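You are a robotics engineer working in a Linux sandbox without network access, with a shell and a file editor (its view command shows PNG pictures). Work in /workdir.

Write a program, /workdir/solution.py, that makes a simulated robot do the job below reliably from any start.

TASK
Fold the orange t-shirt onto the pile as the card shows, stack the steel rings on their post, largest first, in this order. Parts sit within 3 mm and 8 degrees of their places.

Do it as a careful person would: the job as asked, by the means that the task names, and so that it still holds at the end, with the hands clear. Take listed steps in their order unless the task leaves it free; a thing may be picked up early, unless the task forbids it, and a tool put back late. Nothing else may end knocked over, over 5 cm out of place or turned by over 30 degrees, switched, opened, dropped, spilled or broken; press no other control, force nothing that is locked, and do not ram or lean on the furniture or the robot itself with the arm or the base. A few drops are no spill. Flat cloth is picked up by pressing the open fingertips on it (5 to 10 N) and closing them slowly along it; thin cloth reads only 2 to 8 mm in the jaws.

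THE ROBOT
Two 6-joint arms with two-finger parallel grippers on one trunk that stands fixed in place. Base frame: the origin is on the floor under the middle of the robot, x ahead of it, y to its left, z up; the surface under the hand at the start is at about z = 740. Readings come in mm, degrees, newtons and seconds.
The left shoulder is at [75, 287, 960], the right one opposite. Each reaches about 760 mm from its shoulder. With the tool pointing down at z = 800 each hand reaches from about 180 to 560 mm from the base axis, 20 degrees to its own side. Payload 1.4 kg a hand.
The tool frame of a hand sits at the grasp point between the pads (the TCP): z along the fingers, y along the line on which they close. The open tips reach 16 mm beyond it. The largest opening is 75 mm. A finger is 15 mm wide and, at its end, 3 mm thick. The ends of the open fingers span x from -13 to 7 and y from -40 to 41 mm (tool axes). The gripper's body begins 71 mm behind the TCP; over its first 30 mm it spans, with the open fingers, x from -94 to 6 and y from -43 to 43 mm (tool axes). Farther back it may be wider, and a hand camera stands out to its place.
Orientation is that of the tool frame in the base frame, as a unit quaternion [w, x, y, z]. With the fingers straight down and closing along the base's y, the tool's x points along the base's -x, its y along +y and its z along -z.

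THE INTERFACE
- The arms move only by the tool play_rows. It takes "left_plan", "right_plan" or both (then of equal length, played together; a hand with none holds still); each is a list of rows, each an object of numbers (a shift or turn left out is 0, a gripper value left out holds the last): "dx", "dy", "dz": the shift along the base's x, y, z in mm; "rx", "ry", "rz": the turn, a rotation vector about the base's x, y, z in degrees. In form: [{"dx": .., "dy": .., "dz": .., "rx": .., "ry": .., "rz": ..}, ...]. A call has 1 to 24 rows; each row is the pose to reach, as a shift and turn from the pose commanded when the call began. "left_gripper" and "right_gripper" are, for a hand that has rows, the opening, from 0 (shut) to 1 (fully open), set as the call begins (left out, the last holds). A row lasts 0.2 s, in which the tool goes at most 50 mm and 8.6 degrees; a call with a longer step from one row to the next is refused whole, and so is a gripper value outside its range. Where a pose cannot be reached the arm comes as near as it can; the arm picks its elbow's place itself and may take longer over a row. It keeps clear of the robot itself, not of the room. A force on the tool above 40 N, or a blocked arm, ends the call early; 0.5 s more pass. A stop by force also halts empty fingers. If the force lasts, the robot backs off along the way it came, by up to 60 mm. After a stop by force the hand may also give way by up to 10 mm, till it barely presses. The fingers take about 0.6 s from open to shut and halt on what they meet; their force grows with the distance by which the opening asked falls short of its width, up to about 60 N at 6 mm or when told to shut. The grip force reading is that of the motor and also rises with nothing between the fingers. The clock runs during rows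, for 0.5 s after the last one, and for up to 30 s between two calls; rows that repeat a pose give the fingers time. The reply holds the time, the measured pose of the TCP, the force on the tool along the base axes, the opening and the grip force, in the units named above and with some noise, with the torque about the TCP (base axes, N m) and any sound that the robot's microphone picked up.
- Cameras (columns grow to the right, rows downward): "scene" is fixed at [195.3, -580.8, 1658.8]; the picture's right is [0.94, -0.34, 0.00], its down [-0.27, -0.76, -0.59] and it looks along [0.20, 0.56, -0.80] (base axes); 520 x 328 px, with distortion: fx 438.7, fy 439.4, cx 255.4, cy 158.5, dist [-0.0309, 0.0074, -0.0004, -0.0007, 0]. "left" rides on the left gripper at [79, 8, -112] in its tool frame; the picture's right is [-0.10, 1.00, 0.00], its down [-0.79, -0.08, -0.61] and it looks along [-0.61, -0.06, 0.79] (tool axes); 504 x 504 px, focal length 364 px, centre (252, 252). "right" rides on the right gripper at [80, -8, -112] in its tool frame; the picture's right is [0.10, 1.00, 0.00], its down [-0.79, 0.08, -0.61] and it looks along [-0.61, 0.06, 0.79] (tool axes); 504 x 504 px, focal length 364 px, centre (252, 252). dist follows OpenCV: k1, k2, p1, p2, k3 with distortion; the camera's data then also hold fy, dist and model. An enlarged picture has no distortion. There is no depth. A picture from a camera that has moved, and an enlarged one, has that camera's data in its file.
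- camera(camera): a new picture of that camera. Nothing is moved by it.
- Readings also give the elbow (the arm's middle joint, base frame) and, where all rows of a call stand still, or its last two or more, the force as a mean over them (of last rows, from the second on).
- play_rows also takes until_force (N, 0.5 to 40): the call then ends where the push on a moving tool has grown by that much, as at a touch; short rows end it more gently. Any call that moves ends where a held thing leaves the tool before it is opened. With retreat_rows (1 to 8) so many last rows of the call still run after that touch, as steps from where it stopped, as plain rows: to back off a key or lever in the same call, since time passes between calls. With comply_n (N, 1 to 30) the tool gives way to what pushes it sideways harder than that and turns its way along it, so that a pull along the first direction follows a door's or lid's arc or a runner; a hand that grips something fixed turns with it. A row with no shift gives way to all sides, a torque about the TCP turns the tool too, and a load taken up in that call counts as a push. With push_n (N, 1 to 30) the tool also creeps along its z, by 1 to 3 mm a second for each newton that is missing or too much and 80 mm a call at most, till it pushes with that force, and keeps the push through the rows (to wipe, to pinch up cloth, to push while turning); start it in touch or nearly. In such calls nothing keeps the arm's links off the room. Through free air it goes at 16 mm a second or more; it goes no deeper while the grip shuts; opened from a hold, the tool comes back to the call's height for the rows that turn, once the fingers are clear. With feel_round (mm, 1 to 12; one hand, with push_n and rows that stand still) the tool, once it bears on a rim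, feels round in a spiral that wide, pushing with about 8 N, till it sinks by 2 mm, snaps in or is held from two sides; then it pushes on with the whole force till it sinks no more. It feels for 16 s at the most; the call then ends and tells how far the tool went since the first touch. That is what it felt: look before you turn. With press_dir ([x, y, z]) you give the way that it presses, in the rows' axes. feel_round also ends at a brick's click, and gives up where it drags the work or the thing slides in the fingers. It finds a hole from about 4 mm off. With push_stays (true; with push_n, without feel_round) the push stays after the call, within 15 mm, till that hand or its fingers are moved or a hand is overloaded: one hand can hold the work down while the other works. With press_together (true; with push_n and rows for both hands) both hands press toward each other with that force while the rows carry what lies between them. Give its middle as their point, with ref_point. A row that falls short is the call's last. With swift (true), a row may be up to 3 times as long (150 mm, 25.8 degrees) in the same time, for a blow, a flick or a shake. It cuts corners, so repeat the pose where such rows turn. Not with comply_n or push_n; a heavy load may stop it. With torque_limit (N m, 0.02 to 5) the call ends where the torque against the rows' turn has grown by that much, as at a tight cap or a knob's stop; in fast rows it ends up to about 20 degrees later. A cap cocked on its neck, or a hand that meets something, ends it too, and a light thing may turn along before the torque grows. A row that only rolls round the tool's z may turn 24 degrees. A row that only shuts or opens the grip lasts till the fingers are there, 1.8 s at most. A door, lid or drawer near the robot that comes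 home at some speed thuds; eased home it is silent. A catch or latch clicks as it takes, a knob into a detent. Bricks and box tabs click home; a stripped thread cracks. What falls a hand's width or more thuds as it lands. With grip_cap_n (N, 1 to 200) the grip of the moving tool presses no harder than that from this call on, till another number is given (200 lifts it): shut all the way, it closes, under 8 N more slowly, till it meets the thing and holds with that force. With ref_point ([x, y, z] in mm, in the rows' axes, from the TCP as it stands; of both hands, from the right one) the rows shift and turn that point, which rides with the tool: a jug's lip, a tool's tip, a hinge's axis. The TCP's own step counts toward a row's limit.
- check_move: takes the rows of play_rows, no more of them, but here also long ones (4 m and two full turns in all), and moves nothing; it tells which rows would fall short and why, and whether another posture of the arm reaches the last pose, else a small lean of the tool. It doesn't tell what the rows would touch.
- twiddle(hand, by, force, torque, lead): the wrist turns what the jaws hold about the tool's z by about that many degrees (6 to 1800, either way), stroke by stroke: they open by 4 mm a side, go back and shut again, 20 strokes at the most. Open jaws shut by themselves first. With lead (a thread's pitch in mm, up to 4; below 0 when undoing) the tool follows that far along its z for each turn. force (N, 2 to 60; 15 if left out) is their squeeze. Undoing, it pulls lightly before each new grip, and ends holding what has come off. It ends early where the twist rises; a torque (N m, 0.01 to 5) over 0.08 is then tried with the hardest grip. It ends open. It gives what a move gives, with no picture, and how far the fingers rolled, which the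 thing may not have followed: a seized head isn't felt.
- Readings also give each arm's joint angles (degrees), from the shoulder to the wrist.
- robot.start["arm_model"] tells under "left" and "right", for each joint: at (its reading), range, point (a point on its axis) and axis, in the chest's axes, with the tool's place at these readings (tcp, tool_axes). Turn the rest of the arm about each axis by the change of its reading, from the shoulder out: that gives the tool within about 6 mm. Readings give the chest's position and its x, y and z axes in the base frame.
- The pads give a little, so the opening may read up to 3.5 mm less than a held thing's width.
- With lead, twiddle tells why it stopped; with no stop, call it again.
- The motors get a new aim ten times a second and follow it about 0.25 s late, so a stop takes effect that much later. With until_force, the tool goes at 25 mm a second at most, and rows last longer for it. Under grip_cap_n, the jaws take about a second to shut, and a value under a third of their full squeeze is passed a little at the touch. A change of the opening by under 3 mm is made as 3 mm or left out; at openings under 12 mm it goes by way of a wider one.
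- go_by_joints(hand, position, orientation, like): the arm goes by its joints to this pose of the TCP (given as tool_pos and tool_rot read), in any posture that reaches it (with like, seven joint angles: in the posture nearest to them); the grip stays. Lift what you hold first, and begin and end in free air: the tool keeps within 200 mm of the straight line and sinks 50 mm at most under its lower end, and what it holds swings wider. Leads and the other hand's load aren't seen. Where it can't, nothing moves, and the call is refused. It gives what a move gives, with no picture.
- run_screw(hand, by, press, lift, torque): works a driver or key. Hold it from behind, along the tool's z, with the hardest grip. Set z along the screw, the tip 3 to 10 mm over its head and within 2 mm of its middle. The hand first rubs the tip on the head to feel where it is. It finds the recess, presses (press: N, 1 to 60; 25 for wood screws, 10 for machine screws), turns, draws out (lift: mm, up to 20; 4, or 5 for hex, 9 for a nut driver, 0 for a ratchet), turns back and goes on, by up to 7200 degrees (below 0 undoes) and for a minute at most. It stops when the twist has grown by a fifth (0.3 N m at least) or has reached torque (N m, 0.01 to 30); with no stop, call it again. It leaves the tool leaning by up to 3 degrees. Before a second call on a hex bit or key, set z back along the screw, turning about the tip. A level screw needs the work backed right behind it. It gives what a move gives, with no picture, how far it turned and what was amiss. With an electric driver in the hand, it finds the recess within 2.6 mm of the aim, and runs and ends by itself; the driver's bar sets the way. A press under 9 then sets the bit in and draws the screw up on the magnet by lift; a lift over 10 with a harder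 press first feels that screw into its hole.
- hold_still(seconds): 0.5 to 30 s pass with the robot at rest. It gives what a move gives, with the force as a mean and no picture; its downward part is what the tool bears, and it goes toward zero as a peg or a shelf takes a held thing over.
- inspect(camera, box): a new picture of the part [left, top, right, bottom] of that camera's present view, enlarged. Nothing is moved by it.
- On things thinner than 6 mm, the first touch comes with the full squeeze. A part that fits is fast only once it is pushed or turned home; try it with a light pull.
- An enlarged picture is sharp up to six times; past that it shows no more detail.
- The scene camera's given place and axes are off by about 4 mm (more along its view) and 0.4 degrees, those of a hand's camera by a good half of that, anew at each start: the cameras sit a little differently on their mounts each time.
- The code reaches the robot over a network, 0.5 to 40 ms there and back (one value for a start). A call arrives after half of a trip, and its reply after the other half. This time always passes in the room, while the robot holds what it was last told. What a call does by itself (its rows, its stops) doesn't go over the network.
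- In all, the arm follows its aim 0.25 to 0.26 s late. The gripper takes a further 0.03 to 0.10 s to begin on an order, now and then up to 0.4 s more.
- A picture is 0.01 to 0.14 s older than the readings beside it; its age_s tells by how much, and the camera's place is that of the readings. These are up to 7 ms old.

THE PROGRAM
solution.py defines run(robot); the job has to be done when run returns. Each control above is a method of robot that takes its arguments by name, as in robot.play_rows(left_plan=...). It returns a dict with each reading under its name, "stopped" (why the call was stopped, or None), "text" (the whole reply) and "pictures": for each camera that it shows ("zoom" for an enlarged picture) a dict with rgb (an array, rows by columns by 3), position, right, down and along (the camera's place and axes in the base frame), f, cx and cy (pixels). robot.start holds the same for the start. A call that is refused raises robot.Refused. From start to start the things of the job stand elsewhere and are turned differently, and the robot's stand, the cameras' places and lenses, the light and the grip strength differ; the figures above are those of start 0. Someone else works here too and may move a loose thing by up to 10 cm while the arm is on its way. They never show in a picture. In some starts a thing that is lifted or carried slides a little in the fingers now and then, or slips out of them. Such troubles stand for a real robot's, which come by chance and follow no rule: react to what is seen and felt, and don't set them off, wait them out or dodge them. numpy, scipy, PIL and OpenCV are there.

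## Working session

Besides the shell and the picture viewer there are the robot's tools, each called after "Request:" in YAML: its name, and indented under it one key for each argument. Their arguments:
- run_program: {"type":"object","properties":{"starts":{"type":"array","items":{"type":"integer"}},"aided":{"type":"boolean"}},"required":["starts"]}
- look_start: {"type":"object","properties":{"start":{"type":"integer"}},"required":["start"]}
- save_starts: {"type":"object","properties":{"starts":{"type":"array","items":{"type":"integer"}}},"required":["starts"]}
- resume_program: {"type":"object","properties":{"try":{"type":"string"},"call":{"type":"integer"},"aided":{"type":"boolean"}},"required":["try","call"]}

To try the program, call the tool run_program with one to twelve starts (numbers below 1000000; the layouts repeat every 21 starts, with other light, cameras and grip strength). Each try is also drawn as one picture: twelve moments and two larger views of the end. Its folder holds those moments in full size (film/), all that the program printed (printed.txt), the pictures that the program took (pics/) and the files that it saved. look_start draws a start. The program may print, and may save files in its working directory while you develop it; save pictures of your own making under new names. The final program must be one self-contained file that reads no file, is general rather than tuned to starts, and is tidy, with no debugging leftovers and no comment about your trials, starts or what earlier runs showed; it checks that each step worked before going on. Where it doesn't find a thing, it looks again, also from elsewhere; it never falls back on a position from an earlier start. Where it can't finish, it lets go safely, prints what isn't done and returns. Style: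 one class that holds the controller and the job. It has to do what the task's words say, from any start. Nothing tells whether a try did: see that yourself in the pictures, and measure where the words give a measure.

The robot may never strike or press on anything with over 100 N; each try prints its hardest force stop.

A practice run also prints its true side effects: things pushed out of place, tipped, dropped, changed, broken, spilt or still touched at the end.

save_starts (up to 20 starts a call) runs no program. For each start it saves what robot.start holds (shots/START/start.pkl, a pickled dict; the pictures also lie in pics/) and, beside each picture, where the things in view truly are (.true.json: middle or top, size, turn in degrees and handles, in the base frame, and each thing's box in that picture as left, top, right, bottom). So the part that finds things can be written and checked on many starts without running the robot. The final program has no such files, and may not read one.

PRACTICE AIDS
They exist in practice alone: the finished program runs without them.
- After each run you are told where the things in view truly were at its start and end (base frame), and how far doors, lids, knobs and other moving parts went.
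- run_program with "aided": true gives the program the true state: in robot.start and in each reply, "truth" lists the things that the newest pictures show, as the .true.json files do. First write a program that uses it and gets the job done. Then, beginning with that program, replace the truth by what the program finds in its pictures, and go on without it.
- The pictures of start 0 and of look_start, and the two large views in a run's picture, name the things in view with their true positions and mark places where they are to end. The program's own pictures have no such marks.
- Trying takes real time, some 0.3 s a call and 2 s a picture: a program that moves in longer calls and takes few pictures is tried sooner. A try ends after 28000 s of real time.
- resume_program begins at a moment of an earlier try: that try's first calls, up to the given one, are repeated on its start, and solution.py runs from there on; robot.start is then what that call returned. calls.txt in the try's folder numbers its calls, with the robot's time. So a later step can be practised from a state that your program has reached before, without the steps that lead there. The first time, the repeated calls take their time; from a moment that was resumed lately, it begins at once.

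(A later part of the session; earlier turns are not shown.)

```bash
cd /workdir; cat src/35_fold.py
```

```text
    # ---------------------------------------------------------- folding

    def overview(self, y):
        """A picture of the table's left side from high up, with the left hand's camera."""
        self.travel({'left': (vec(375, y, 1045), turn([0, -10, 0]) @ attitude(90, 0, -27))}, 0, hold=1, point=TCP)
        self.settle(['left'], 4, 1)
        return self.corrected(self.look('left'), *self.skew)

    def scene(self):
        rows, columns = self.robot.start['pictures']['scene']['rgb'].shape[:2]
        return self.look('scene', (0, 0, columns, rows))

    def find_shirt(self):
        """Finds the spread shirt, and from its known shape how the left camera truly sits."""
        self.travel({hand: (vec(200, 520 * SIDE[hand], 1000), attitude(50 * SIDE[hand])) for hand in HANDS}, 0)
        scene = self.scene()
        rough, score = self.locate(scene, SHIRT, TABLE + 3)
        self.skew = np.zeros((2, 3))
        view = self.overview(rough[1] / 2 + 125 if score > 0.3 else 250)
        pose, score = self.locate(view, SHIRT, TABLE + 3)
        if score < 0.4:
            raise Unfinished('the spread shirt was not found')
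        views = [view, scene] if apart(pose, rough) < 60 else [view]
        self.shirt, self.skew = self.fit_outline(views, SHIRT, TABLE + 3, [pose, rough])
        left, right = self.cuff(1), self.cuff(-1)
        if left is None or right is None:
            raise Unfinished('the sleeves were not found')
        yaw = heading(left - right) - 90
        pose = self.ahead(vec(*(left + right)[:2] / 2, yaw), -CUFF[0])
        self.shirt, self.skew = self.fit_outline([view], SHIRT, TABLE + 3, [self.shirt], known=pose)
        return right

    def over(self, place):
        """A picture of the pile from high up, with the right hand's camera."""
        self.park('left')
        self.travel({'right': (flat(place) + (-10, -85, 1010), turn([0, -10, 0]) @ attitude(-90, 0, -33))},
                    0, hold=1, point=TCP)
        return self.look('right')

    def find_pile(self):
        """Finds the pile by its print, and notes the place from which it is seen well."""
        for y in (-175, -265, -85, -175):
            self.perch = self.print_in(self.over(vec(290, y)), PILE_TOP)
            seen = None if self.perch is None else self.print_in(self.over(self.perch), PILE_TOP)
            if seen is not None:
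                self.pile = self.ahead(seen, PRINT_BACK)
                return self.park('right')
        raise Unfinished('the pile was not found')

    def over_cuff(self, side, share=0.0):
        """The left hand's attitude across a cuff, as it has turned with a share of the fold."""
        along = self.frame(self.shirt)[1][:, 0]
        return turn(self.o['cuff'][side][0] * along * side * share) @ attitude(self.shirt[2] + side * SLANT * (1 - 2 * share))

    def cuff(self, side):
        """Takes the left hand over a cuff, and gives the middle of its edge as seen from there."""
        (origin, axes), rot, spot = self.frame(self.shirt), self.over_cuff(side), CUFF * (1, side)
        place = origin + axes[:, :2] @ spot + side * -17 * rot[:, 1]
        if apart(self.aim('left')[0], place) > 40:
            self.rise('left', TABLE + 85)
            self.travel({'left': (place + 85 * UP, rot)}, 30, give=LEVEL)
        self.move({'left': (place + 26 * UP, rot)}, 30, pace=20, hold=1, give=LEVEL)
        self.settle(['left'], 4, 1)
        return self.fit_part(self.look('left'), SHIRT, self.shirt, spot)

    def follow_shirt(self):
        view = self.overview(self.shirt[1] / 2 + 125)
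        self.shirt = self.fit_outline([view], SHIRT, TABLE + 3, [self.shirt], 30)[0]
        return view

    def measure(self, pose, size, height, aside):
        """Pose and size of the folded shirt that lies about here, and its rim."""
        view = self.overview(pose[1] + aside)
        points = self.ground(view, self.rim(view), TABLE + height)
        points = points[(points[:, 1] > self.pile[1] + 135) & (points[:, 0] < 715) & (points[:, 0] > 140)]
        if len(points) < 200:
            raise Unfinished('the shirt was lost from sight')
        return *self.fit_box(points, pose[2], size), points

    def pinch(self, hands, width, slide, force, steps):
        """Shuts the jaws, which bear on the cloth, in steps while the hands slide on by so much."""
        starts = {hand: self.aim(hand) for hand in hands}
        for share in np.linspace(0, 1, steps + 1)[1:]:
            self.follow({hand: [(self.at_level(hand, place + slide * share) + (slide[2] / steps - 1) * UP, rot)]
                         for hand, (place, rot) in starts.items()}, width * (1 - share), int(share),
                        give=LEVEL, force=force * (SLIDING * unit(flat(slide)) - UP))
        if max(self.opening(hand) for hand in hands) > 14:
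            self.grip(hands, 0, 2)
        return [hand for hand in hands if self.opening(hand) > 1.4]

    def fold_side(self, side, cuff):
        """Pinches a cuff and lays it on the shirt's middle, so that the whole side folds in with it."""
        hand, width, (origin, axes) = 'left', 30, self.frame(self.shirt)
        along, out, level = axes[:, 0], side * axes[:, 1], self.o['cuff'][side][1] + 3 * side
        beyond = side * self.over_cuff(side)[:, 1]
        self.touch_down({hand: (cuff - beyond * (2 + width / 2) + 2 * UP, self.over_cuff(side))}, 5, LEVEL)
        if not self.pinch([hand], width, -beyond * width / 2, 5, 2):
            self.let_go([hand], FREE, width)
            return False
        start = cuff - beyond * (2 + width)
        ahead, aside = CUFF - (2 + width) * vec(beyond @ along, beyond @ out)
        end, path = origin + (ahead + 8) * along + (STRIP[1] + 15 - aside) * out, []
        for share in np.linspace(0, 1, 16)[1:]:
            rise, way = np.sin(np.pi * share), (1 - np.cos(np.pi * share)) / 2
            path.append((start + (end - start) * way - 20 * rise ** 2 * along
                         + (2 + (level - 2) * way + 47 * rise) * UP, self.over_cuff(side, share)))
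        self.follow({hand: path}, give=LEVEL)
        held = self.opening(hand) > 0.8
        _, _, sweep, up, wide = self.o['cuff'][side]
        self.let_go([hand], -sweep * side * unit(flat(self.over_cuff(side, 1)[:, 1])) + up * UP, wide)
        return held

    def let_go(self, hands, sweep, width):
        """Opens the jaws, smooths down what they held with a sweep of the fingertips, and lifts them."""
        self.grip(hands, width)
        ways = [sweep * share for share in np.linspace(0, 1, int(np.linalg.norm(sweep) / 14) + 2)[1:]]
        ways += [sweep + height * UP for height in (6, 22, 45, 75)]
        self.follow({hand: [(self.aim(hand)[0] + way, self.aim(hand)[1]) for way in ways] for hand in hands},
                    give=(1.2, 1.2, 2))

    def shove(self, hand, yaw, start, end, spin=0.0, force=8):
        """Slides and spins the cloth under a hand's open fingertips."""
        self.travel({hand: (start + 90 * UP, attitude(yaw))}, OPEN, give=LEVEL)
        self.move({hand: (start + 45 * UP, attitude(yaw))}, pace=25, give=LEVEL)
        self.touch_down({hand: (start + 5 * UP, attitude(yaw))}, force, LEVEL)
        count = int(max(abs(spin) / 8, apart(start, end) / 14)) + 1
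        path = [(self.at_level(hand, start + (end - start) * share) - UP, attitude(yaw + spin * share))
                for share in np.linspace(0, 1, count + 1)[1:]]
        drag = SLIDING * flat(end - start) / max(apart(start, end), abs(spin) * 0.65, 1)
        self.follow({hand: path}, hold=1, give=LEVEL, force=force * (drag - UP))
        self.move({hand: (flat(self.pose(hand)[0]) + (start[2] + 90) * UP, None)}, pace=30, give=LEVEL)

    def slide(self, start, end, spin=0.0, force=8):
        """Shoves the shirt on the table with the left hand."""
        yaw = (self.bearing('left', start) + self.bearing('left', end) - spin) / 2
        self.shove('left', yaw if abs(spin) > 45 else max(yaw - 70, -90 - spin / 2), start, end, spin, force)

    def pair(self, pose, ahead, height, spread, tilt=0.0, pitch=29.0):
        """Poses for both hands side by side, their jaws closing along a frame's x."""
        origin, axes = self.frame(pose)
        return {hand: (origin + axes @ place, axes @ turn([0, lean, 0]) @ attitude(-90 * SIDE[hand], 0, back))
                for hand, *place, lean, back in zip(HANDS, *np.broadcast_arrays(ahead, spread, height, tilt, pitch))}

    def carry(self, pairs, **options):
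        """Takes both hands through their poses; after a stop they go on beyond the nearest one."""
        for _ in range(3):
            if self.follow({hand: [pair[hand] for pair in pairs] for hand in HANDS}, give=LEVEL, **options):
                break
            nearest = np.argmin([np.linalg.norm(pair['left'][0] - self.pose('left')[0]) for pair in pairs])
            pairs = pairs[min(nearest + 2, len(pairs) - 1):]

    def corner(self, hand, edge, half, inset, level, facing=1):
        """Where this hand should hold the end of a cloth that lies about at a frame: along and across it."""
        view, (origin, axes), flip = self.look(hand), self.frame(edge), vec(facing, SIDE[hand])
        along, across = np.arange(-55, 125), np.arange(half + 55, half - 80, -1)
        points = np.dstack(np.meshgrid(along * flip[0], across * flip[1], level + 4, indexing='ij'))
        cloth = self.sample(self.cloth(view), self.project(view, origin + points @ axes.T)) > 0.5
        if not 0.1 < cloth.mean() < 0.9:
            return vec(0, half - inset) * flip
        cloth[-1], cloth[:, -1] = True, True
        ends, sides = along[cloth.argmax(0)], across[cloth.argmax(1)]
        end = np.clip(np.percentile(ends[:-1], 20), -55, 55)
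        side = max(np.median(sides[abs(along - end - 48) < 18]) - inset, across[-12])
        return vec(min(np.median(ends[abs(across - side) < 10]), end + 25), side) * flip

    def take_edge(self, edge, half, inset, width, tilt, inside, force, slide, hands=HANDS):
        """Takes an end of the cloth near its corners; the outer finger of each hand, tilted down, gathers it.

        Gives for each hand where it holds the cloth, along and across, and at what level it has met the table."""
        spots, held = {hand: vec(0, SIDE[hand] * (half - inset), 4) for hand in HANDS}, {}
        cos, sin = np.cos(np.radians(tilt)), np.sin(np.radians(tilt))

        def poses(height):
            ends, sides, levels = np.transpose(list(spots.values()))
            both = self.pair(edge, ends + inside + width / 2 * cos, levels + height + width / 2 * sin, sides, -tilt)
            return {hand: both[hand] for hand in hands}

        for hand, target in poses(91).items():
            self.travel({hand: target}, width, give=LEVEL)
        for _ in range(3):
            self.move(poses(34), width, pace=20, hold=1, give=LEVEL)
            self.settle(hands, 4, 1)
            for hand in hands:
                spots[hand][:2] = self.corner(hand, edge, half, inset, spots[hand][2])
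            for last in (False, True):
                done, astray = self.touch_down(poses(0), force, LEVEL), 0
                for hand in hands if done else ():
                    tip = self.pose(hand)[0]
                    spots[hand][2] = np.clip(tip[2] - TABLE - width / 2 * sin - 2, -6, 16)
                    if not last:
                        spots[hand][1] = self.corner(hand, edge, half, inset, spots[hand][2])[1]
                        astray = max(astray, abs(spots[hand][1] - self.local(edge, tip)[1]))
                if last or done and astray < 8:
                    break
                self.move(poses(36), pace=12, hold=1, give=LEVEL)
            way = self.frame(edge)[1] @ vec(cos, 0, -0.6 * sin) * slide * width
            for hand in self.pinch(hands, width, way, force, int(width / 16)):
                held[hand] = vec(*self.local(edge, self.pose(hand)[0]), spots[hand][2])
            hands, width = [hand for hand in hands if hand not in held], min(width + 6, OPEN)
            if not hands:
                return held
            self.grip(hands, width)
            self.move_by(hands, 30 * UP, pace=15, hold=1, give=LEVEL)
        raise Unfinished('the shirt could not be pinched')

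    def fold_hem(self, hem, half):
        """Lifts the hem, which draws the collar within reach, and lays it on the shoulders."""
        held, lift, start = self.take_edge(hem, half, 25, 38, 3, -2, 4, 0.28), 280, 46
        ends, sides, levels = np.transpose([held[hand] for hand in HANDS])
        spread = sides + (2, -2)
        self.carry([self.pair(hem, ends + (start - ends) * share, levels + 3 + lift * share, spread, -25 * share)
                    for share in np.linspace(0, 1, 11)[1:]])
        shoulders, leaf = LENGTH - 196, 154
        end, lean = shoulders - self.o['short'] + vec(7, -7), self.o['hemlean']
        spine = end - leaf
        path = [self.pair(hem, start + (spine - start) * share, levels + lift + (leaf - lift) * share, spread, -25)
                for share in (0.25, 0.5, 0.75, 1)]
        path += [self.pair(hem, spine + leaf * np.sin(angle), levels + 22 + (leaf - 22) * np.cos(angle) ** 1.5,
                           spread, -25 + (lean + 25) * angle / 1.3) for angle in np.linspace(0, 0.9, 8)[1:]]
        self.carry(path + [self.pair(hem, end - 30, levels + 62, spread, lean)], hold=1)
        ends, sides = np.transpose([self.corner(hand, self.ahead(hem, shoulders), half, 25, level, -1)
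                                    for hand, level in zip(HANDS, levels)])
        spread = sides.mean() + vec(0.5, -0.5) * np.clip(np.ptp(sides), np.ptp(spread) - 2, np.ptp(spread) + 6)
        ends = end + ends.mean() + np.clip(ends - ends.mean(), -4, 4)
        self.carry([self.pair(hem, ends - back, levels + height, spread, lean)
                    for back, height in ((20, 54), (10, 44), (3, 35), (0, 27))])
        self.let_go(HANDS, 44 * self.frame(hem)[1][:, 0] + 16 * UP, 26)

    def pitches(self):
        """How far the hands lean apart over the pile: the farther right it lies, the more the left one does."""
        return vec(*(np.interp(self.pile[1], (-230, -130), span) for span in ((42, 30), (19, 29))))

    def over_pile(self, ahead, height, spread, tilt=0.0):
        """Poses for both hands at a height over the pile."""
        return self.pair(self.pile, ahead, PILE_TOP - TABLE + height, spread, tilt, self.pitches())

    def near_pile(self, yaw):
        """The pile's pose as the right hand's camera shows it from straight above, with the fingertips close by."""
        rot = attitude(self.pile[2] + yaw, 0, -24)
        place = flat(self.ahead(self.pile, -PRINT_BACK)) + PILE_TOP * UP - 22 * unit(flat(rot[:, 0]))
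        self.travel({'right': (place + 80 * UP, rot)}, OPEN)
        self.move({'right': (place + 24 * UP, rot)}, pace=20, hold=1)
        seen = self.print_in(dict(self.look('right'), on_hand=False), PILE_TOP)
        self.rise('right', PILE_TOP + 90)
        return None if seen is None else self.ahead(seen, PRINT_BACK)

    def sight_pile(self):
        """Finds the pile from close by, from two sides."""
        for _ in range(2):
            seen = [self.near_pile(yaw) for yaw in (0, 90)]
            if all(pose is not None for pose in seen):
                self.pile = vec(*np.mean(seen, 0)[:2], np.mean(seen + [self.pile], 0)[2])
                return
            self.find_pile()

    def left_behind(self, hand, edge):
        """Whether cloth still lies on the table where this hand has lifted an end of it."""
        view, (origin, axes) = self.look(hand), self.frame(edge)
        under = np.dstack(np.meshgrid(np.arange(-26, -3, 2), SIDE[hand] * np.arange(-16, 18, 2), 5))
        points = origin + (under + (*self.local(edge, self.pose(hand)[0]), 0)) @ axes.T
        return self.sample(self.cloth(view), self.project(view, points)).mean() > 0.25

    def take_collar(self, collar, half, bite):
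        """Lifts the shoulders with the hem pinched to them. A hand that has the hem alone lays it back and bites again."""
        held, hands, o = {}, HANDS, self.o
        for tried in range(3):
            held.update(self.take_edge(collar, half, 32, bite, o['tilt'] + 4 * tried, o['inside'], 6, o['slide'], hands))
            ends, sides, levels = np.transpose([held[hand] for hand in HANDS])
            self.carry([self.pair(collar, ends + 7 * k, levels + 6 + 22 * k, sides + (2, -2), -10) for k in (1, 2, 3)],
                       hold=1)
            hands = [hand for hand in HANDS if self.left_behind(hand, collar) or self.opening(hand) < 1]
            if not hands:
                return ends + 21, sides + (2, -2)
            back = vec(*[hand in hands for hand in HANDS]) * 8
            self.carry([self.pair(collar, ends + back + 4 * k, levels + 14 + 18 * k, sides, -10) for k in (2, 1, 0)])
            self.let_go(hands, FREE, 30)
        raise Unfinished('the folded shirt could not be picked up')

    def turn_over(self, collar, length, half):
        """Hangs the packet from its shoulders and draws it over the pile's near edge, which brings its front up."""
        o = self.o
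        ends, spread = self.take_collar(collar, half, o['bite'])
        hang, start, near, end, low = o['hang'] + (length - 225) * 0.5, 112, o['near'], o['end'], o['low']
        self.carry([self.pair(collar, ends + (start - ends) * share, 76 + (hang - 14) * share, spread, -10 - 10 * share)
                    for share in np.linspace(0, 1, 11)[1:]])
        spread, here, there = spread - spread.mean(), self.ahead(collar, start), self.ahead(self.pile, near)
        self.carry([self.pair(here + (there - here) * share, 0, hang + 62, spread, -20 + 14 * share,
                              29 + (self.pitches() - 29) * share)
                    for share in (1 - np.cos(np.linspace(0, np.pi, 19)[1:])) / 2], hold=3)
        top = hang - o['dip']
        path = [self.over_pile(near, top + (20 + o['dip']) * rest, spread, 3 - 9 * rest) for rest in (0.7, 0.4, 0.15, 0)]
        path += [self.over_pile(end + (near - end) * rest ** o['bulge'], low + (top - low) * rest ** 1.15, spread,
                                3 + (o['lean'] - 3) * (1 - rest)) for rest in np.linspace(1, 0, 19)[1:]]
        self.carry(path)
        wide, lower, upright = o['release']
        self.grip(HANDS, wide)
        self.carry([self.over_pile(end + (wide / 2 + 62) * share, low - lower * min(2 * share, 1), spread,
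                                   o['lean'] - upright * min(1.6 * share, 1)) for share in np.linspace(0, 1, 9)[1:]])
        self.let_go(HANDS, FREE, wide)

    def over_packet(self, ahead, height, aside=0):
        """The right hand's pose at a height over the pile, with its open fingers side by side and trailing."""
        origin, axes = self.frame(self.pile)
        return origin + axes @ (ahead, aside, PILE_TOP - TABLE + height), attitude(self.pile[2], 0, -15)

    def pat(self, ahead, aside=0):
        """Presses the packet flat at one place. Gives how high the fingertips were over the pile."""
        self.travel({'right': self.over_packet(ahead, 65, aside)}, OPEN, give=LEVEL)
        self.touch_down({'right': self.over_packet(ahead, 20, aside)}, 5, LEVEL)
        level = self.pose('right')[0][2] - PILE_TOP
        self.move({'right': self.over_packet(ahead, 65, aside)}, pace=30, give=LEVEL)
        return level

    def stroke(self, level):
        """Strokes the collar down and out."""
        self.follow({'right': [self.over_packet(ahead, level + np.interp(ahead, (-15, 15, 60, 115, 130), self.o['stroke']))
                               for ahead in range(-15, 131, 12)] + [self.over_packet(130, 65)]}, give=LEVEL)

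    def smooth(self):
        self.park('left')
        self.stroke(np.clip(self.pat(-25), 0, 14))
        for place in self.o['pats']:
            self.pat(*place)

    def ahead(self, pose, distance):
        return pose + distance * vec(*self.frame(pose)[1][:2, 0], 0)

    def fold_sides(self):
        cuff = self.find_shirt()
        for side in (-1, 1):
            for _ in range(4):
                if cuff is not None and self.fold_side(side, cuff):
                    break
                cuff = self.cuff(side)
            else:
                raise Unfinished('a sleeve could not be folded in')
            if side < 0:
                self.follow_shirt()
            cuff = None

    def fold_shirt(self):
        self.bend, o = 52, self.o
        self.find_pile()
        self.fold_sides()
        strip, size, _ = self.measure(self.ahead(self.shirt, LENGTH / 2), STRIP, 5, 5)
        hem = self.ahead(strip, -size[0] / 2)
        way = vec(235 - hem[0], max(-75, min(140 - hem[1], 0)), 0)
        press = self.frame(self.ahead(hem, 228))[0]
        self.slide(press, press + way)
        strip, size, _ = self.measure(strip + way, STRIP, 5, 5)
        self.fold_hem(self.ahead(strip, -size[0] / 2), size[1] / 2)
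        self.park('right')
        packet, size, _ = self.measure(strip, PILE, 10, 35)
        for tried in range(3):
            spin = -1.15 * packet[2] if tried else -194 - packet[2]
            place = vec(405, 200, TABLE)
            if tried and abs(packet[2]) < 12 and abs(packet[0] - 395) < 35:
                break
            self.slide(self.frame(packet)[0], place, spin, 10)
            packet, size, rim = self.measure(flat(place), PILE, 10, 35)
        ends = np.percentile(self.local(packet, rim)[:, 0], (2, 95)) + (6, 0)
        self.sight_pile()
        self.turn_over(self.ahead(packet, ends[0]), ends[1] - ends[0], size[1] / 2)
        self.smooth()
        self.bend = 35
```

```bash
cd /workdir; cat src/40_rings.py
```

```text
    # ---------------------------------------------------------- seeing rings

    @staticmethod
    def ring_edges(centre, size, eye, rot=np.eye(3), count=48):
        """The rim and the hole on a ring's top face, and its lower rim where it faces the eye."""
        toward = (eye - centre) @ rot
        bearing = np.arctan2(toward[..., 1:2], toward[..., :1])
        whole = np.linspace(0, 2 * np.pi, count, endpoint=False)
        angle = bearing + np.r_[whole, whole[::2], np.linspace(-1, 1, count // 4)]
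        radius = np.repeat([size / 2, HOLE / 2, size / 2], [count, count // 2, count // 4])
        level = np.repeat([THICK / 2, -THICK / 2], [count + count // 2, count // 4]) + 0 * angle
        points = np.stack([radius * np.cos(angle), radius * np.sin(angle), level], -1)
        tangents = np.stack([-np.sin(angle), np.cos(angle), 0 * angle], -1)
        return centre[..., None, :] + points @ rot.T, tangents @ rot.T

    def fit_ring(self, view, size, guesses, spread):
        """The best of the guessed centres, refined: centre, tilt, and how well it fits."""
        scores = self.evidence(view, self.grain(view), *self.ring_edges(guesses, size, view['eye']))

        def outline(x):
            return self.traced(view, *self.ring_edges(x[:3], size, view['eye'], turn([*x[3:], 0]), 96))

        x, share = self.snap(self.tones(view), outline, np.r_[guesses[scores.argmax()], 0, 0],
                             spread, (6, 3, 2, 2), 0.03)
        return x[:3], x[3:], share

    @staticmethod
    def blueness(view):
        rgb = cv2.GaussianBlur(view['rgb'], (0, 0), 0.7)
        return (rgb[..., 2] - rgb[..., 0]) / (rgb[..., 2] + rgb[..., 0] + 30)

    def rough_plate(self, view):
        """Centre and turn of the largest blue patch on the table that is about the plate's size."""
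        count, labels, stats, _ = cv2.connectedComponentsWithStats(
            cv2.morphologyEx((self.blueness(view) > 0.25).astype(np.uint8), cv2.MORPH_CLOSE, np.ones((5, 5))))
        for i in 1 + np.argsort(-stats[1:, 4]):
            points = self.ground(view, np.argwhere(labels == i)[:, ::-1], PLATE_TOP)[:, :2]
            centre, sides, angle = cv2.minAreaRect(points.astype(np.float32))
            if np.abs(vec(*sides) - PLATE).max() < 12:
                return vec(*centre, PLATE_TOP), angle
        return None

    def fit_plate(self, view, centre, axes, doubt):
        """The post's foot, the plate's axes and how well they fit, all as this camera reads them."""
        run = np.linspace(-0.47, 0.47, 30)[:, None]
        ways = [turn([0, 0, 90 * k])[:, 0] for k in range(4)]
        points = PLATE * np.vstack([run * way + np.cross(way, UP) / 2 for way in ways])
        tangents = np.repeat(ways, len(run), 0)

        def outline(x):
            rot = turn(x[3:]) @ axes
            return self.traced(view, x[:3] + points @ rot.T, tangents @ rot.T)

        x, share = self.snap(self.blueness(view), outline, np.r_[centre, 0, 0, 0],
                             vec(15, 15, 10, doubt, doubt, 2 * doubt), (36, 16, 6, 3, 2), 0.05, falling=True)
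        return x[:3], turn(x[3:]) @ axes, share

    def rings_in(self, view, plate):
        """What looks like a loose ring in a view from above, each with the clutter around it."""
        rgb, places, seen = self.from_above(view, view['rgb'], TABLE + THICK, (300, 790), (-540, 200))
        grain = self.grain(dict(rgb=rgb)) * seen[..., None]
        x, y = np.meshgrid(*[np.arange(-36, 37)] * 2)
        double, radii = 2 * np.arctan2(y, x), np.arange(13, 33)

        def circle(radius):
            band = np.exp(-2 * (np.hypot(x, y) - radius) ** 2)
            return sum(cv2.filter2D(grain[..., k], -1, band * part(double) / band.sum())
                       for k, part in enumerate((np.cos, np.sin)))

        scores = np.dstack([circle(radius) for radius in radii]) + 0.4 * circle(HOLE / 2)[..., None]
        best, rings = scores.max(2) * (apart(places, plate) > 38), []
        while best.max() > 0.6:
            peak = np.unravel_index(best.argmax(), best.shape)
            size = min(RINGS, key=lambda size: abs(np.log(size / 2 / radii[scores[peak].argmax()])))
            rings.append(dict(centre=places[peak] - UP * THICK / 2, size=size, score=best.max()))
            best[apart(places, places[peak]) < size / 2 + 12] = 0
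        clutter = self.clutter(rgb, places, seen, plate, rings)
        for ring in rings:
            others = apart(clutter, ring['centre']) > ring['size'] / 2 + 2
            ring['clutter'] = clutter[others] - flat(ring['centre'])
        return rings

    @staticmethod
    def clutter(rgb, places, seen, plate, rings):
        """Points on all that isn't bare table, each at the height that it may reach."""
        tone = np.log(cv2.GaussianBlur(rgb, (0, 0), 2) + 10)
        tone -= np.median(tone[seen & (places[..., 0] > 430) & (places[..., 0] < 680)], axis=0)
        odd = ((np.ptp(tone, axis=2) > 0.13) | (tone.mean(2) < -1.0)) & seen
        tops = TALL * cv2.morphologyEx(odd.astype(np.uint8), cv2.MORPH_OPEN, np.ones((9, 9)))
        known = [(ring['centre'], ring['size'] / 2, TABLE + THICK) for ring in rings]
        known += [(plate, 40, PLATE_TOP), (plate, RINGS[0] / 2, PLATE_TOP + 36), (plate, 7, PLATE_TOP + POST)]
        for centre, radius, _ in known:
            tops[apart(places, centre) < radius + 18] = 0
        for centre, radius, top in known:
            tops[apart(places, centre) < radius] = top
        points = np.dstack([places[..., :2], tops])[::5, ::5].reshape(-1, 3)
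        return points[points[:, 2] > 0]

    def survey(self, viewpoints):
        """Looks over the post and the rings with the right hand's camera."""
        self.park('left')
        views = []
        for x, y in viewpoints:
            self.travel({'right': (vec(x, y, 975), attitude(0))}, 0, hold=1)
            view = self.look('right')
            plate = self.rough_plate(view)
            views.append((view, plate))
            self.plate = self.plate or plate
        self.loose = [] if self.plate is None else [
            ring for view, plate in views for ring in self.rings_in(view, (plate or self.plate)[0])]

    # --------------------------------------------------------- stacking rings

    def room(self, place, rot, width, clutter):
        """The least gap between the hand, with its fingertips at a place, and what stands around."""
        shell = [(x, side * (width / 2 + 3 + 0.3 * back), 16 - back) for back in np.linspace(0, 87, 8)
                 for x in (7, -3 - 0.45 * back, -13 - 0.93 * back) for side in (1, -1)]
        shell += [(x, y, -71) for x in (-94, -44, 6) for y in (-25, 0, 25)]
        shell += [(x, y, z) for x in (30, 62, 98) for y in (-26, 0, 26) for z in (-95, -130)]
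        points = place + (shell - TIP) @ rot.T
        centre, axes = self.frame(self.pile)
        pile = [centre + axes @ (u, v, TALL + 10 - TABLE) for u in np.linspace(-125, 125, 26)
                for v in np.linspace(-105, 105, 22)]
        things = np.vstack([clutter, pile])
        things = things[apart(things, place) < 200]
        gaps = np.maximum(apart(points[:, None], things), points[:, None, 2] - things[:, 2])
        return gaps.min(initial=100)

    def grasp_for(self, hand, centre, size, clutter, leans=LEANS, bend=48):
        """Room, lean and attitude of the most upright grasp that the hand has room for."""
        place, bearing, best = flat(centre) + (TABLE + 3) * UP, self.bearing(hand, centre), None
        for lean in leans:
            for swing in (0, 20, -20, 40, -40, 60, -60, 80, -80, 100, -100):
                rot = attitude(bearing + swing, 0, lean)
                if self.can_reach(hand, place, rot, bend):
                    grasp = self.room(place, rot, min(size + 22, OPEN), clutter), lean, rot
                    if grasp[0] > 12:
                        return grasp
                    best = grasp if best is None or grasp[0] > best[0] + 2 else best
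        return best

    def best_grasp(self, ring):
        """Hand, lean and attitude for taking a ring; the right hand, upright, if it can."""
        clutter, options = ring['clutter'] + flat(ring['centre']), []
        for hand in ('right', 'left'):
            grasp = (self.grasp_for(hand, ring['centre'], ring['size'], clutter)
                     or self.grasp_for(hand, ring['centre'], ring['size'], clutter, LEANS[-2:], 36))
            if grasp:
                options.append((grasp[1] + 10 * (hand == 'left') + 5 * max(12 - grasp[0], 0), hand, *grasp[1:]))
            if options and options[0][0] < 10:
                break
        if not options:
            raise Unfinished('a ring lies out of reach')
        return min(options, key=lambda option: option[0])[1:]

    def ring_near(self, hand, size, centre, span):
        """The ring of this size that lies on the table about here, as the hand's camera sees it."""
        steps = np.linspace(-span, span, 2 * span // 3 * 2 + 1)
        guesses = flat(centre) + [(x, y, TABLE + THICK / 2) for x in steps for y in steps]
        found, _, share = self.fit_ring(self.look(hand), size, guesses, vec(6, 6, 5, 4, 4))
        return found if share > 0.5 and abs(found[2] - TABLE - THICK / 2) < 26 else None

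    def holds(self, hand, size):
        return abs(self.opening(hand) - size + 1.5) < 3.5

    @staticmethod
    def tips_for(centre, lean, rot, height=0):
        """Where the fingertips hold a ring on the table, or the place this high on their way to it."""
        low = flat(centre + rot @ (TIP - (-4 + 0.12 * lean, 0, 12))) + (TABLE + 0.17 * lean) * UP
        return low + rot[:, 2] * height / rot[2, 2]

    def pick_ring(self, ring):
        """Takes a ring off the table, looking at it on the way down. Gives the hand and its lean."""
        size = ring['size']
        for _ in range(3):
            hand, lean, rot = self.best_grasp(ring)
            self.park('right' if hand == 'left' else 'left')
            self.travel({hand: (self.tips_for(ring['centre'], lean, rot, CARRY - TABLE), rot)},
                        min(size + 22, OPEN), hold=1)
            centre = self.ring_near(hand, size, ring['centre'], 45)
            if centre is None:
                return None
            ring['centre'] = centre
            if self.can_reach(hand, self.tips_for(centre, lean, rot), rot):
                break
        self.move({hand: (self.tips_for(centre, lean, rot, 32), rot)}, pace=25, hold=1)
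        self.settle([hand], 5, 1)
        centre = self.ring_near(hand, size, centre, 18)
        if centre is not None:
            self.touch_down({hand: (self.tips_for(centre, lean, rot), rot)}, 2)
            self.grip([hand], 0, 2)
            if not self.holds(hand, size):
                self.grip([hand], min(size + 22, OPEN), 2)
        self.rise(hand)
        return (hand, lean) if self.holds(hand, size) else None

    def bring_near(self, ring, hand, lean):
        """Puts the held ring down left of the pile, where the right hand can take it upright."""
        size = ring['size']
        tops = [(other['centre'], TABLE + THICK) for other in self.loose if other['size'] != size]
        clutter = np.array([flat(centre) + (x, y, top) for centre, top in tops + [(self.plate[0], TALL)]
                            for x in (-30, 0, 30) for y in (-30, 0, 30)])
        spots = [vec(x, self.pile[1] + y, TABLE + THICK / 2)
                 for x in range(280, 440, 30) for y in range(165, 320, 30)]
        for spot in sorted(spots, key=lambda spot: apart(spot, self.plate[0])):
            if apart(clutter, spot).min() < 60:
                continue
            down = self.grasp_for(hand, spot, size, clutter, [lean])
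            up = self.grasp_for('right', spot, size, clutter, [0], 56)
            if down and up and min(down[0], up[0]) > 12:
                break
        else:
            raise Unfinished('no free place to take a ring afresh')
        place, rot = self.tips_for(spot, lean, down[2]), down[2]
        self.travel({hand: (flat(place) + CARRY * UP, rot)})
        if not self.holds(hand, size):
            return False
        self.move({hand: (place + 25 * UP, rot)}, pace=25)
        self.touch_down({hand: (place, rot)}, 2)
        self.grip([hand], min(size + 22, OPEN), 2)
        self.rise(hand)
        ring.update(centre=spot, clutter=clutter - flat(spot))
        return True

    def sight_post(self):
        """Finds the post from close by, in the attitude in which the rings will go onto it."""
        foot, angle = self.plate
        grasps = (self.grasp_for('right', foot, RINGS[0], np.zeros((0, 3)), [0], bend) for bend in (56, 48, 36))
        rot = next(filter(None, grasps), (0, 0, attitude(self.bearing('right', foot))))[2]
        self.travel({'right': (flat(foot) + CARRY * UP, rot)}, OPEN, hold=1)
        foot, angle = self.rough_plate(self.look('right')) or self.plate
        self.move({'right': (foot + (POST + 14) * UP, rot)}, pace=25, hold=1)
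        view = self.look('right', CLOSE_UP)
        foot, angle = self.rough_plate(view) or (foot, angle)
        foot, axes, share = self.fit_plate(view, foot, turn([0, 0, angle]), 4)
        self.rise('right')
        if share < 0.6:
            raise Unfinished('the post was not found')
        self.plate, self.post = (foot, angle), (foot, axes, rot)

    def sight_hole(self, size):
        """The lower mouth of the held ring's hole in the tool, the way from it to the post's top,
        and the ring's tilt against the plate."""
        view = self.look('right', CLOSE_UP)
        tcp, rot = self.pose('right', point=TCP)
        foot, axes, plate_share = self.fit_plate(view, *self.post[:2], 1.5)
        guesses = tcp + [(x, y, z) for x in range(-22, 12) for y in range(-4, 5) for z in range(0, 26)] @ rot.T
        centre, tilt, ring_share = self.fit_ring(view, size, guesses, vec(4, 4, 4, 5, 5))
        if min(plate_share, ring_share) < 0.4:
            return None
        normal = turn([*tilt, 0])[:, 2]
        mouth = centre - normal * THICK / 2
        level = turn(np.degrees(np.cross(axes[:, 2], UP)))
        self.post = foot, axes, self.post[2]
        return ((mouth - tcp) @ rot, level @ (foot + POST * axes[:, 2] - mouth),
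                np.degrees(np.cross(normal, axes[:, 2])))

    def line_up(self, size, rot):
        """Brings the held ring's hole just over the post, by sight. Gives the gap that is left."""
        hand, mouth = 'right', vec(-5, 0, 18)
        self.move({hand: (self.post[0] + (POST + 18) * UP, rot)}, pace=20, point=mouth, hold=1)
        for tried in range(8):
            seen = self.sight_hole(size) if self.holds(hand, size) else None
            if seen is None:
                return None
            mouth, way, tilt = seen
            if tried and -11 < way[2] and np.hypot(*way[:2]) < 1 + 0.15 * tried:
                return -way[2]
            if not tried and np.linalg.norm(tilt) > 3:
                rot = turn(tilt * min(1, 10 / np.linalg.norm(tilt))) @ rot
            place = self.pose(hand, point=mouth)[0] + way + (6 if tried else 8) * UP
            self.goal[hand] = self.solve(hand, place, rot, self.goal[hand], mouth)
            self.alight([hand])
        return None

    def thread_ring(self, size, seat):
        """Lowers the held ring over the post and leaves it at its seat."""
        hand, (foot, _, rot) = 'right', self.post
        self.travel({hand: (flat(foot) + CARRY * UP, rot)})
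        for _ in range(4):
            gap = self.line_up(size, rot) if self.holds(hand, size) else None
            if gap is not None:
                self.nudge(hand, -(gap + 18) * UP)
                seen = self.sight_hole(size) if self.holds(hand, size) else None
                if seen is not None and seen[1][2] > 7 and np.hypot(*seen[1][:2]) < 3.5:
                    self.nudge(hand, flat(seen[1]) - max(POST - seat - seen[1][2], 1) * UP, 8)
                    self.grip([hand], min(size + 16, OPEN), 2)
            self.rise(hand)
            if not self.holds(hand, size):
                break

    def is_stacked(self, size, seat):
        """Whether a ring of this size lies level on the post at its seat."""
        foot, axes, rot = self.post
        self.move({'right': (foot + (POST + 28) * UP, rot)}, OPEN, hold=1)
        view = self.look('right', CLOSE_UP)
        foot, axes, _ = self.fit_plate(view, foot, axes, 1.5)
        place = foot + (seat + THICK / 2) * axes[:, 2]
        guesses = place + [(x, y, 0) for x in range(-3, 4) for y in range(-3, 4)]
        centre, _, share = self.fit_ring(view, size, guesses, vec(3, 3, 3, 3, 3))
        self.rise('right')
        return share > 0.45 and np.linalg.norm(centre - place) < 6

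    def stack_ring(self, size, seat):
        def promise(ring):
            return ring['score'] - 0.3 * sum(apart(ring['centre'], place) < 30 for place in self.missed)

        ring = max((ring for ring in self.loose if ring['size'] == size), key=promise, default=None)
        if ring is None:
            return False
        self.missed.append(ring['centre'])
        for _ in range(3):
            grasp = self.pick_ring(ring)
            if grasp is None:
                return False
            if grasp == ('right', 0):
                self.thread_ring(size, seat)
                if not self.holds('right', size):
                    return self.is_stacked(size, seat)
            if not self.bring_near(ring, *grasp):
                return False
        return False

    def stack_rings(self):
        viewpoints = [[(400, -80), (400, -260)], [(430, -170), (370, 0), (380, -330)]]
        for tried in range(2):
            if self.plate is None:
                self.survey(viewpoints[tried])
        if self.plate is None:
            raise Unfinished('the post was not found')
        self.sight_post()
        for count, size in enumerate(RINGS):
            self.missed = []
            for tried in range(6):
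                if self.stack_ring(size, count * THICK):
                    break
                self.survey(viewpoints[tried % 2])
            else:
                raise Unfinished(f'the {size:.0f} mm ring is not on the post')
            self.loose = [ring for ring in self.loose if ring['size'] != size]
```

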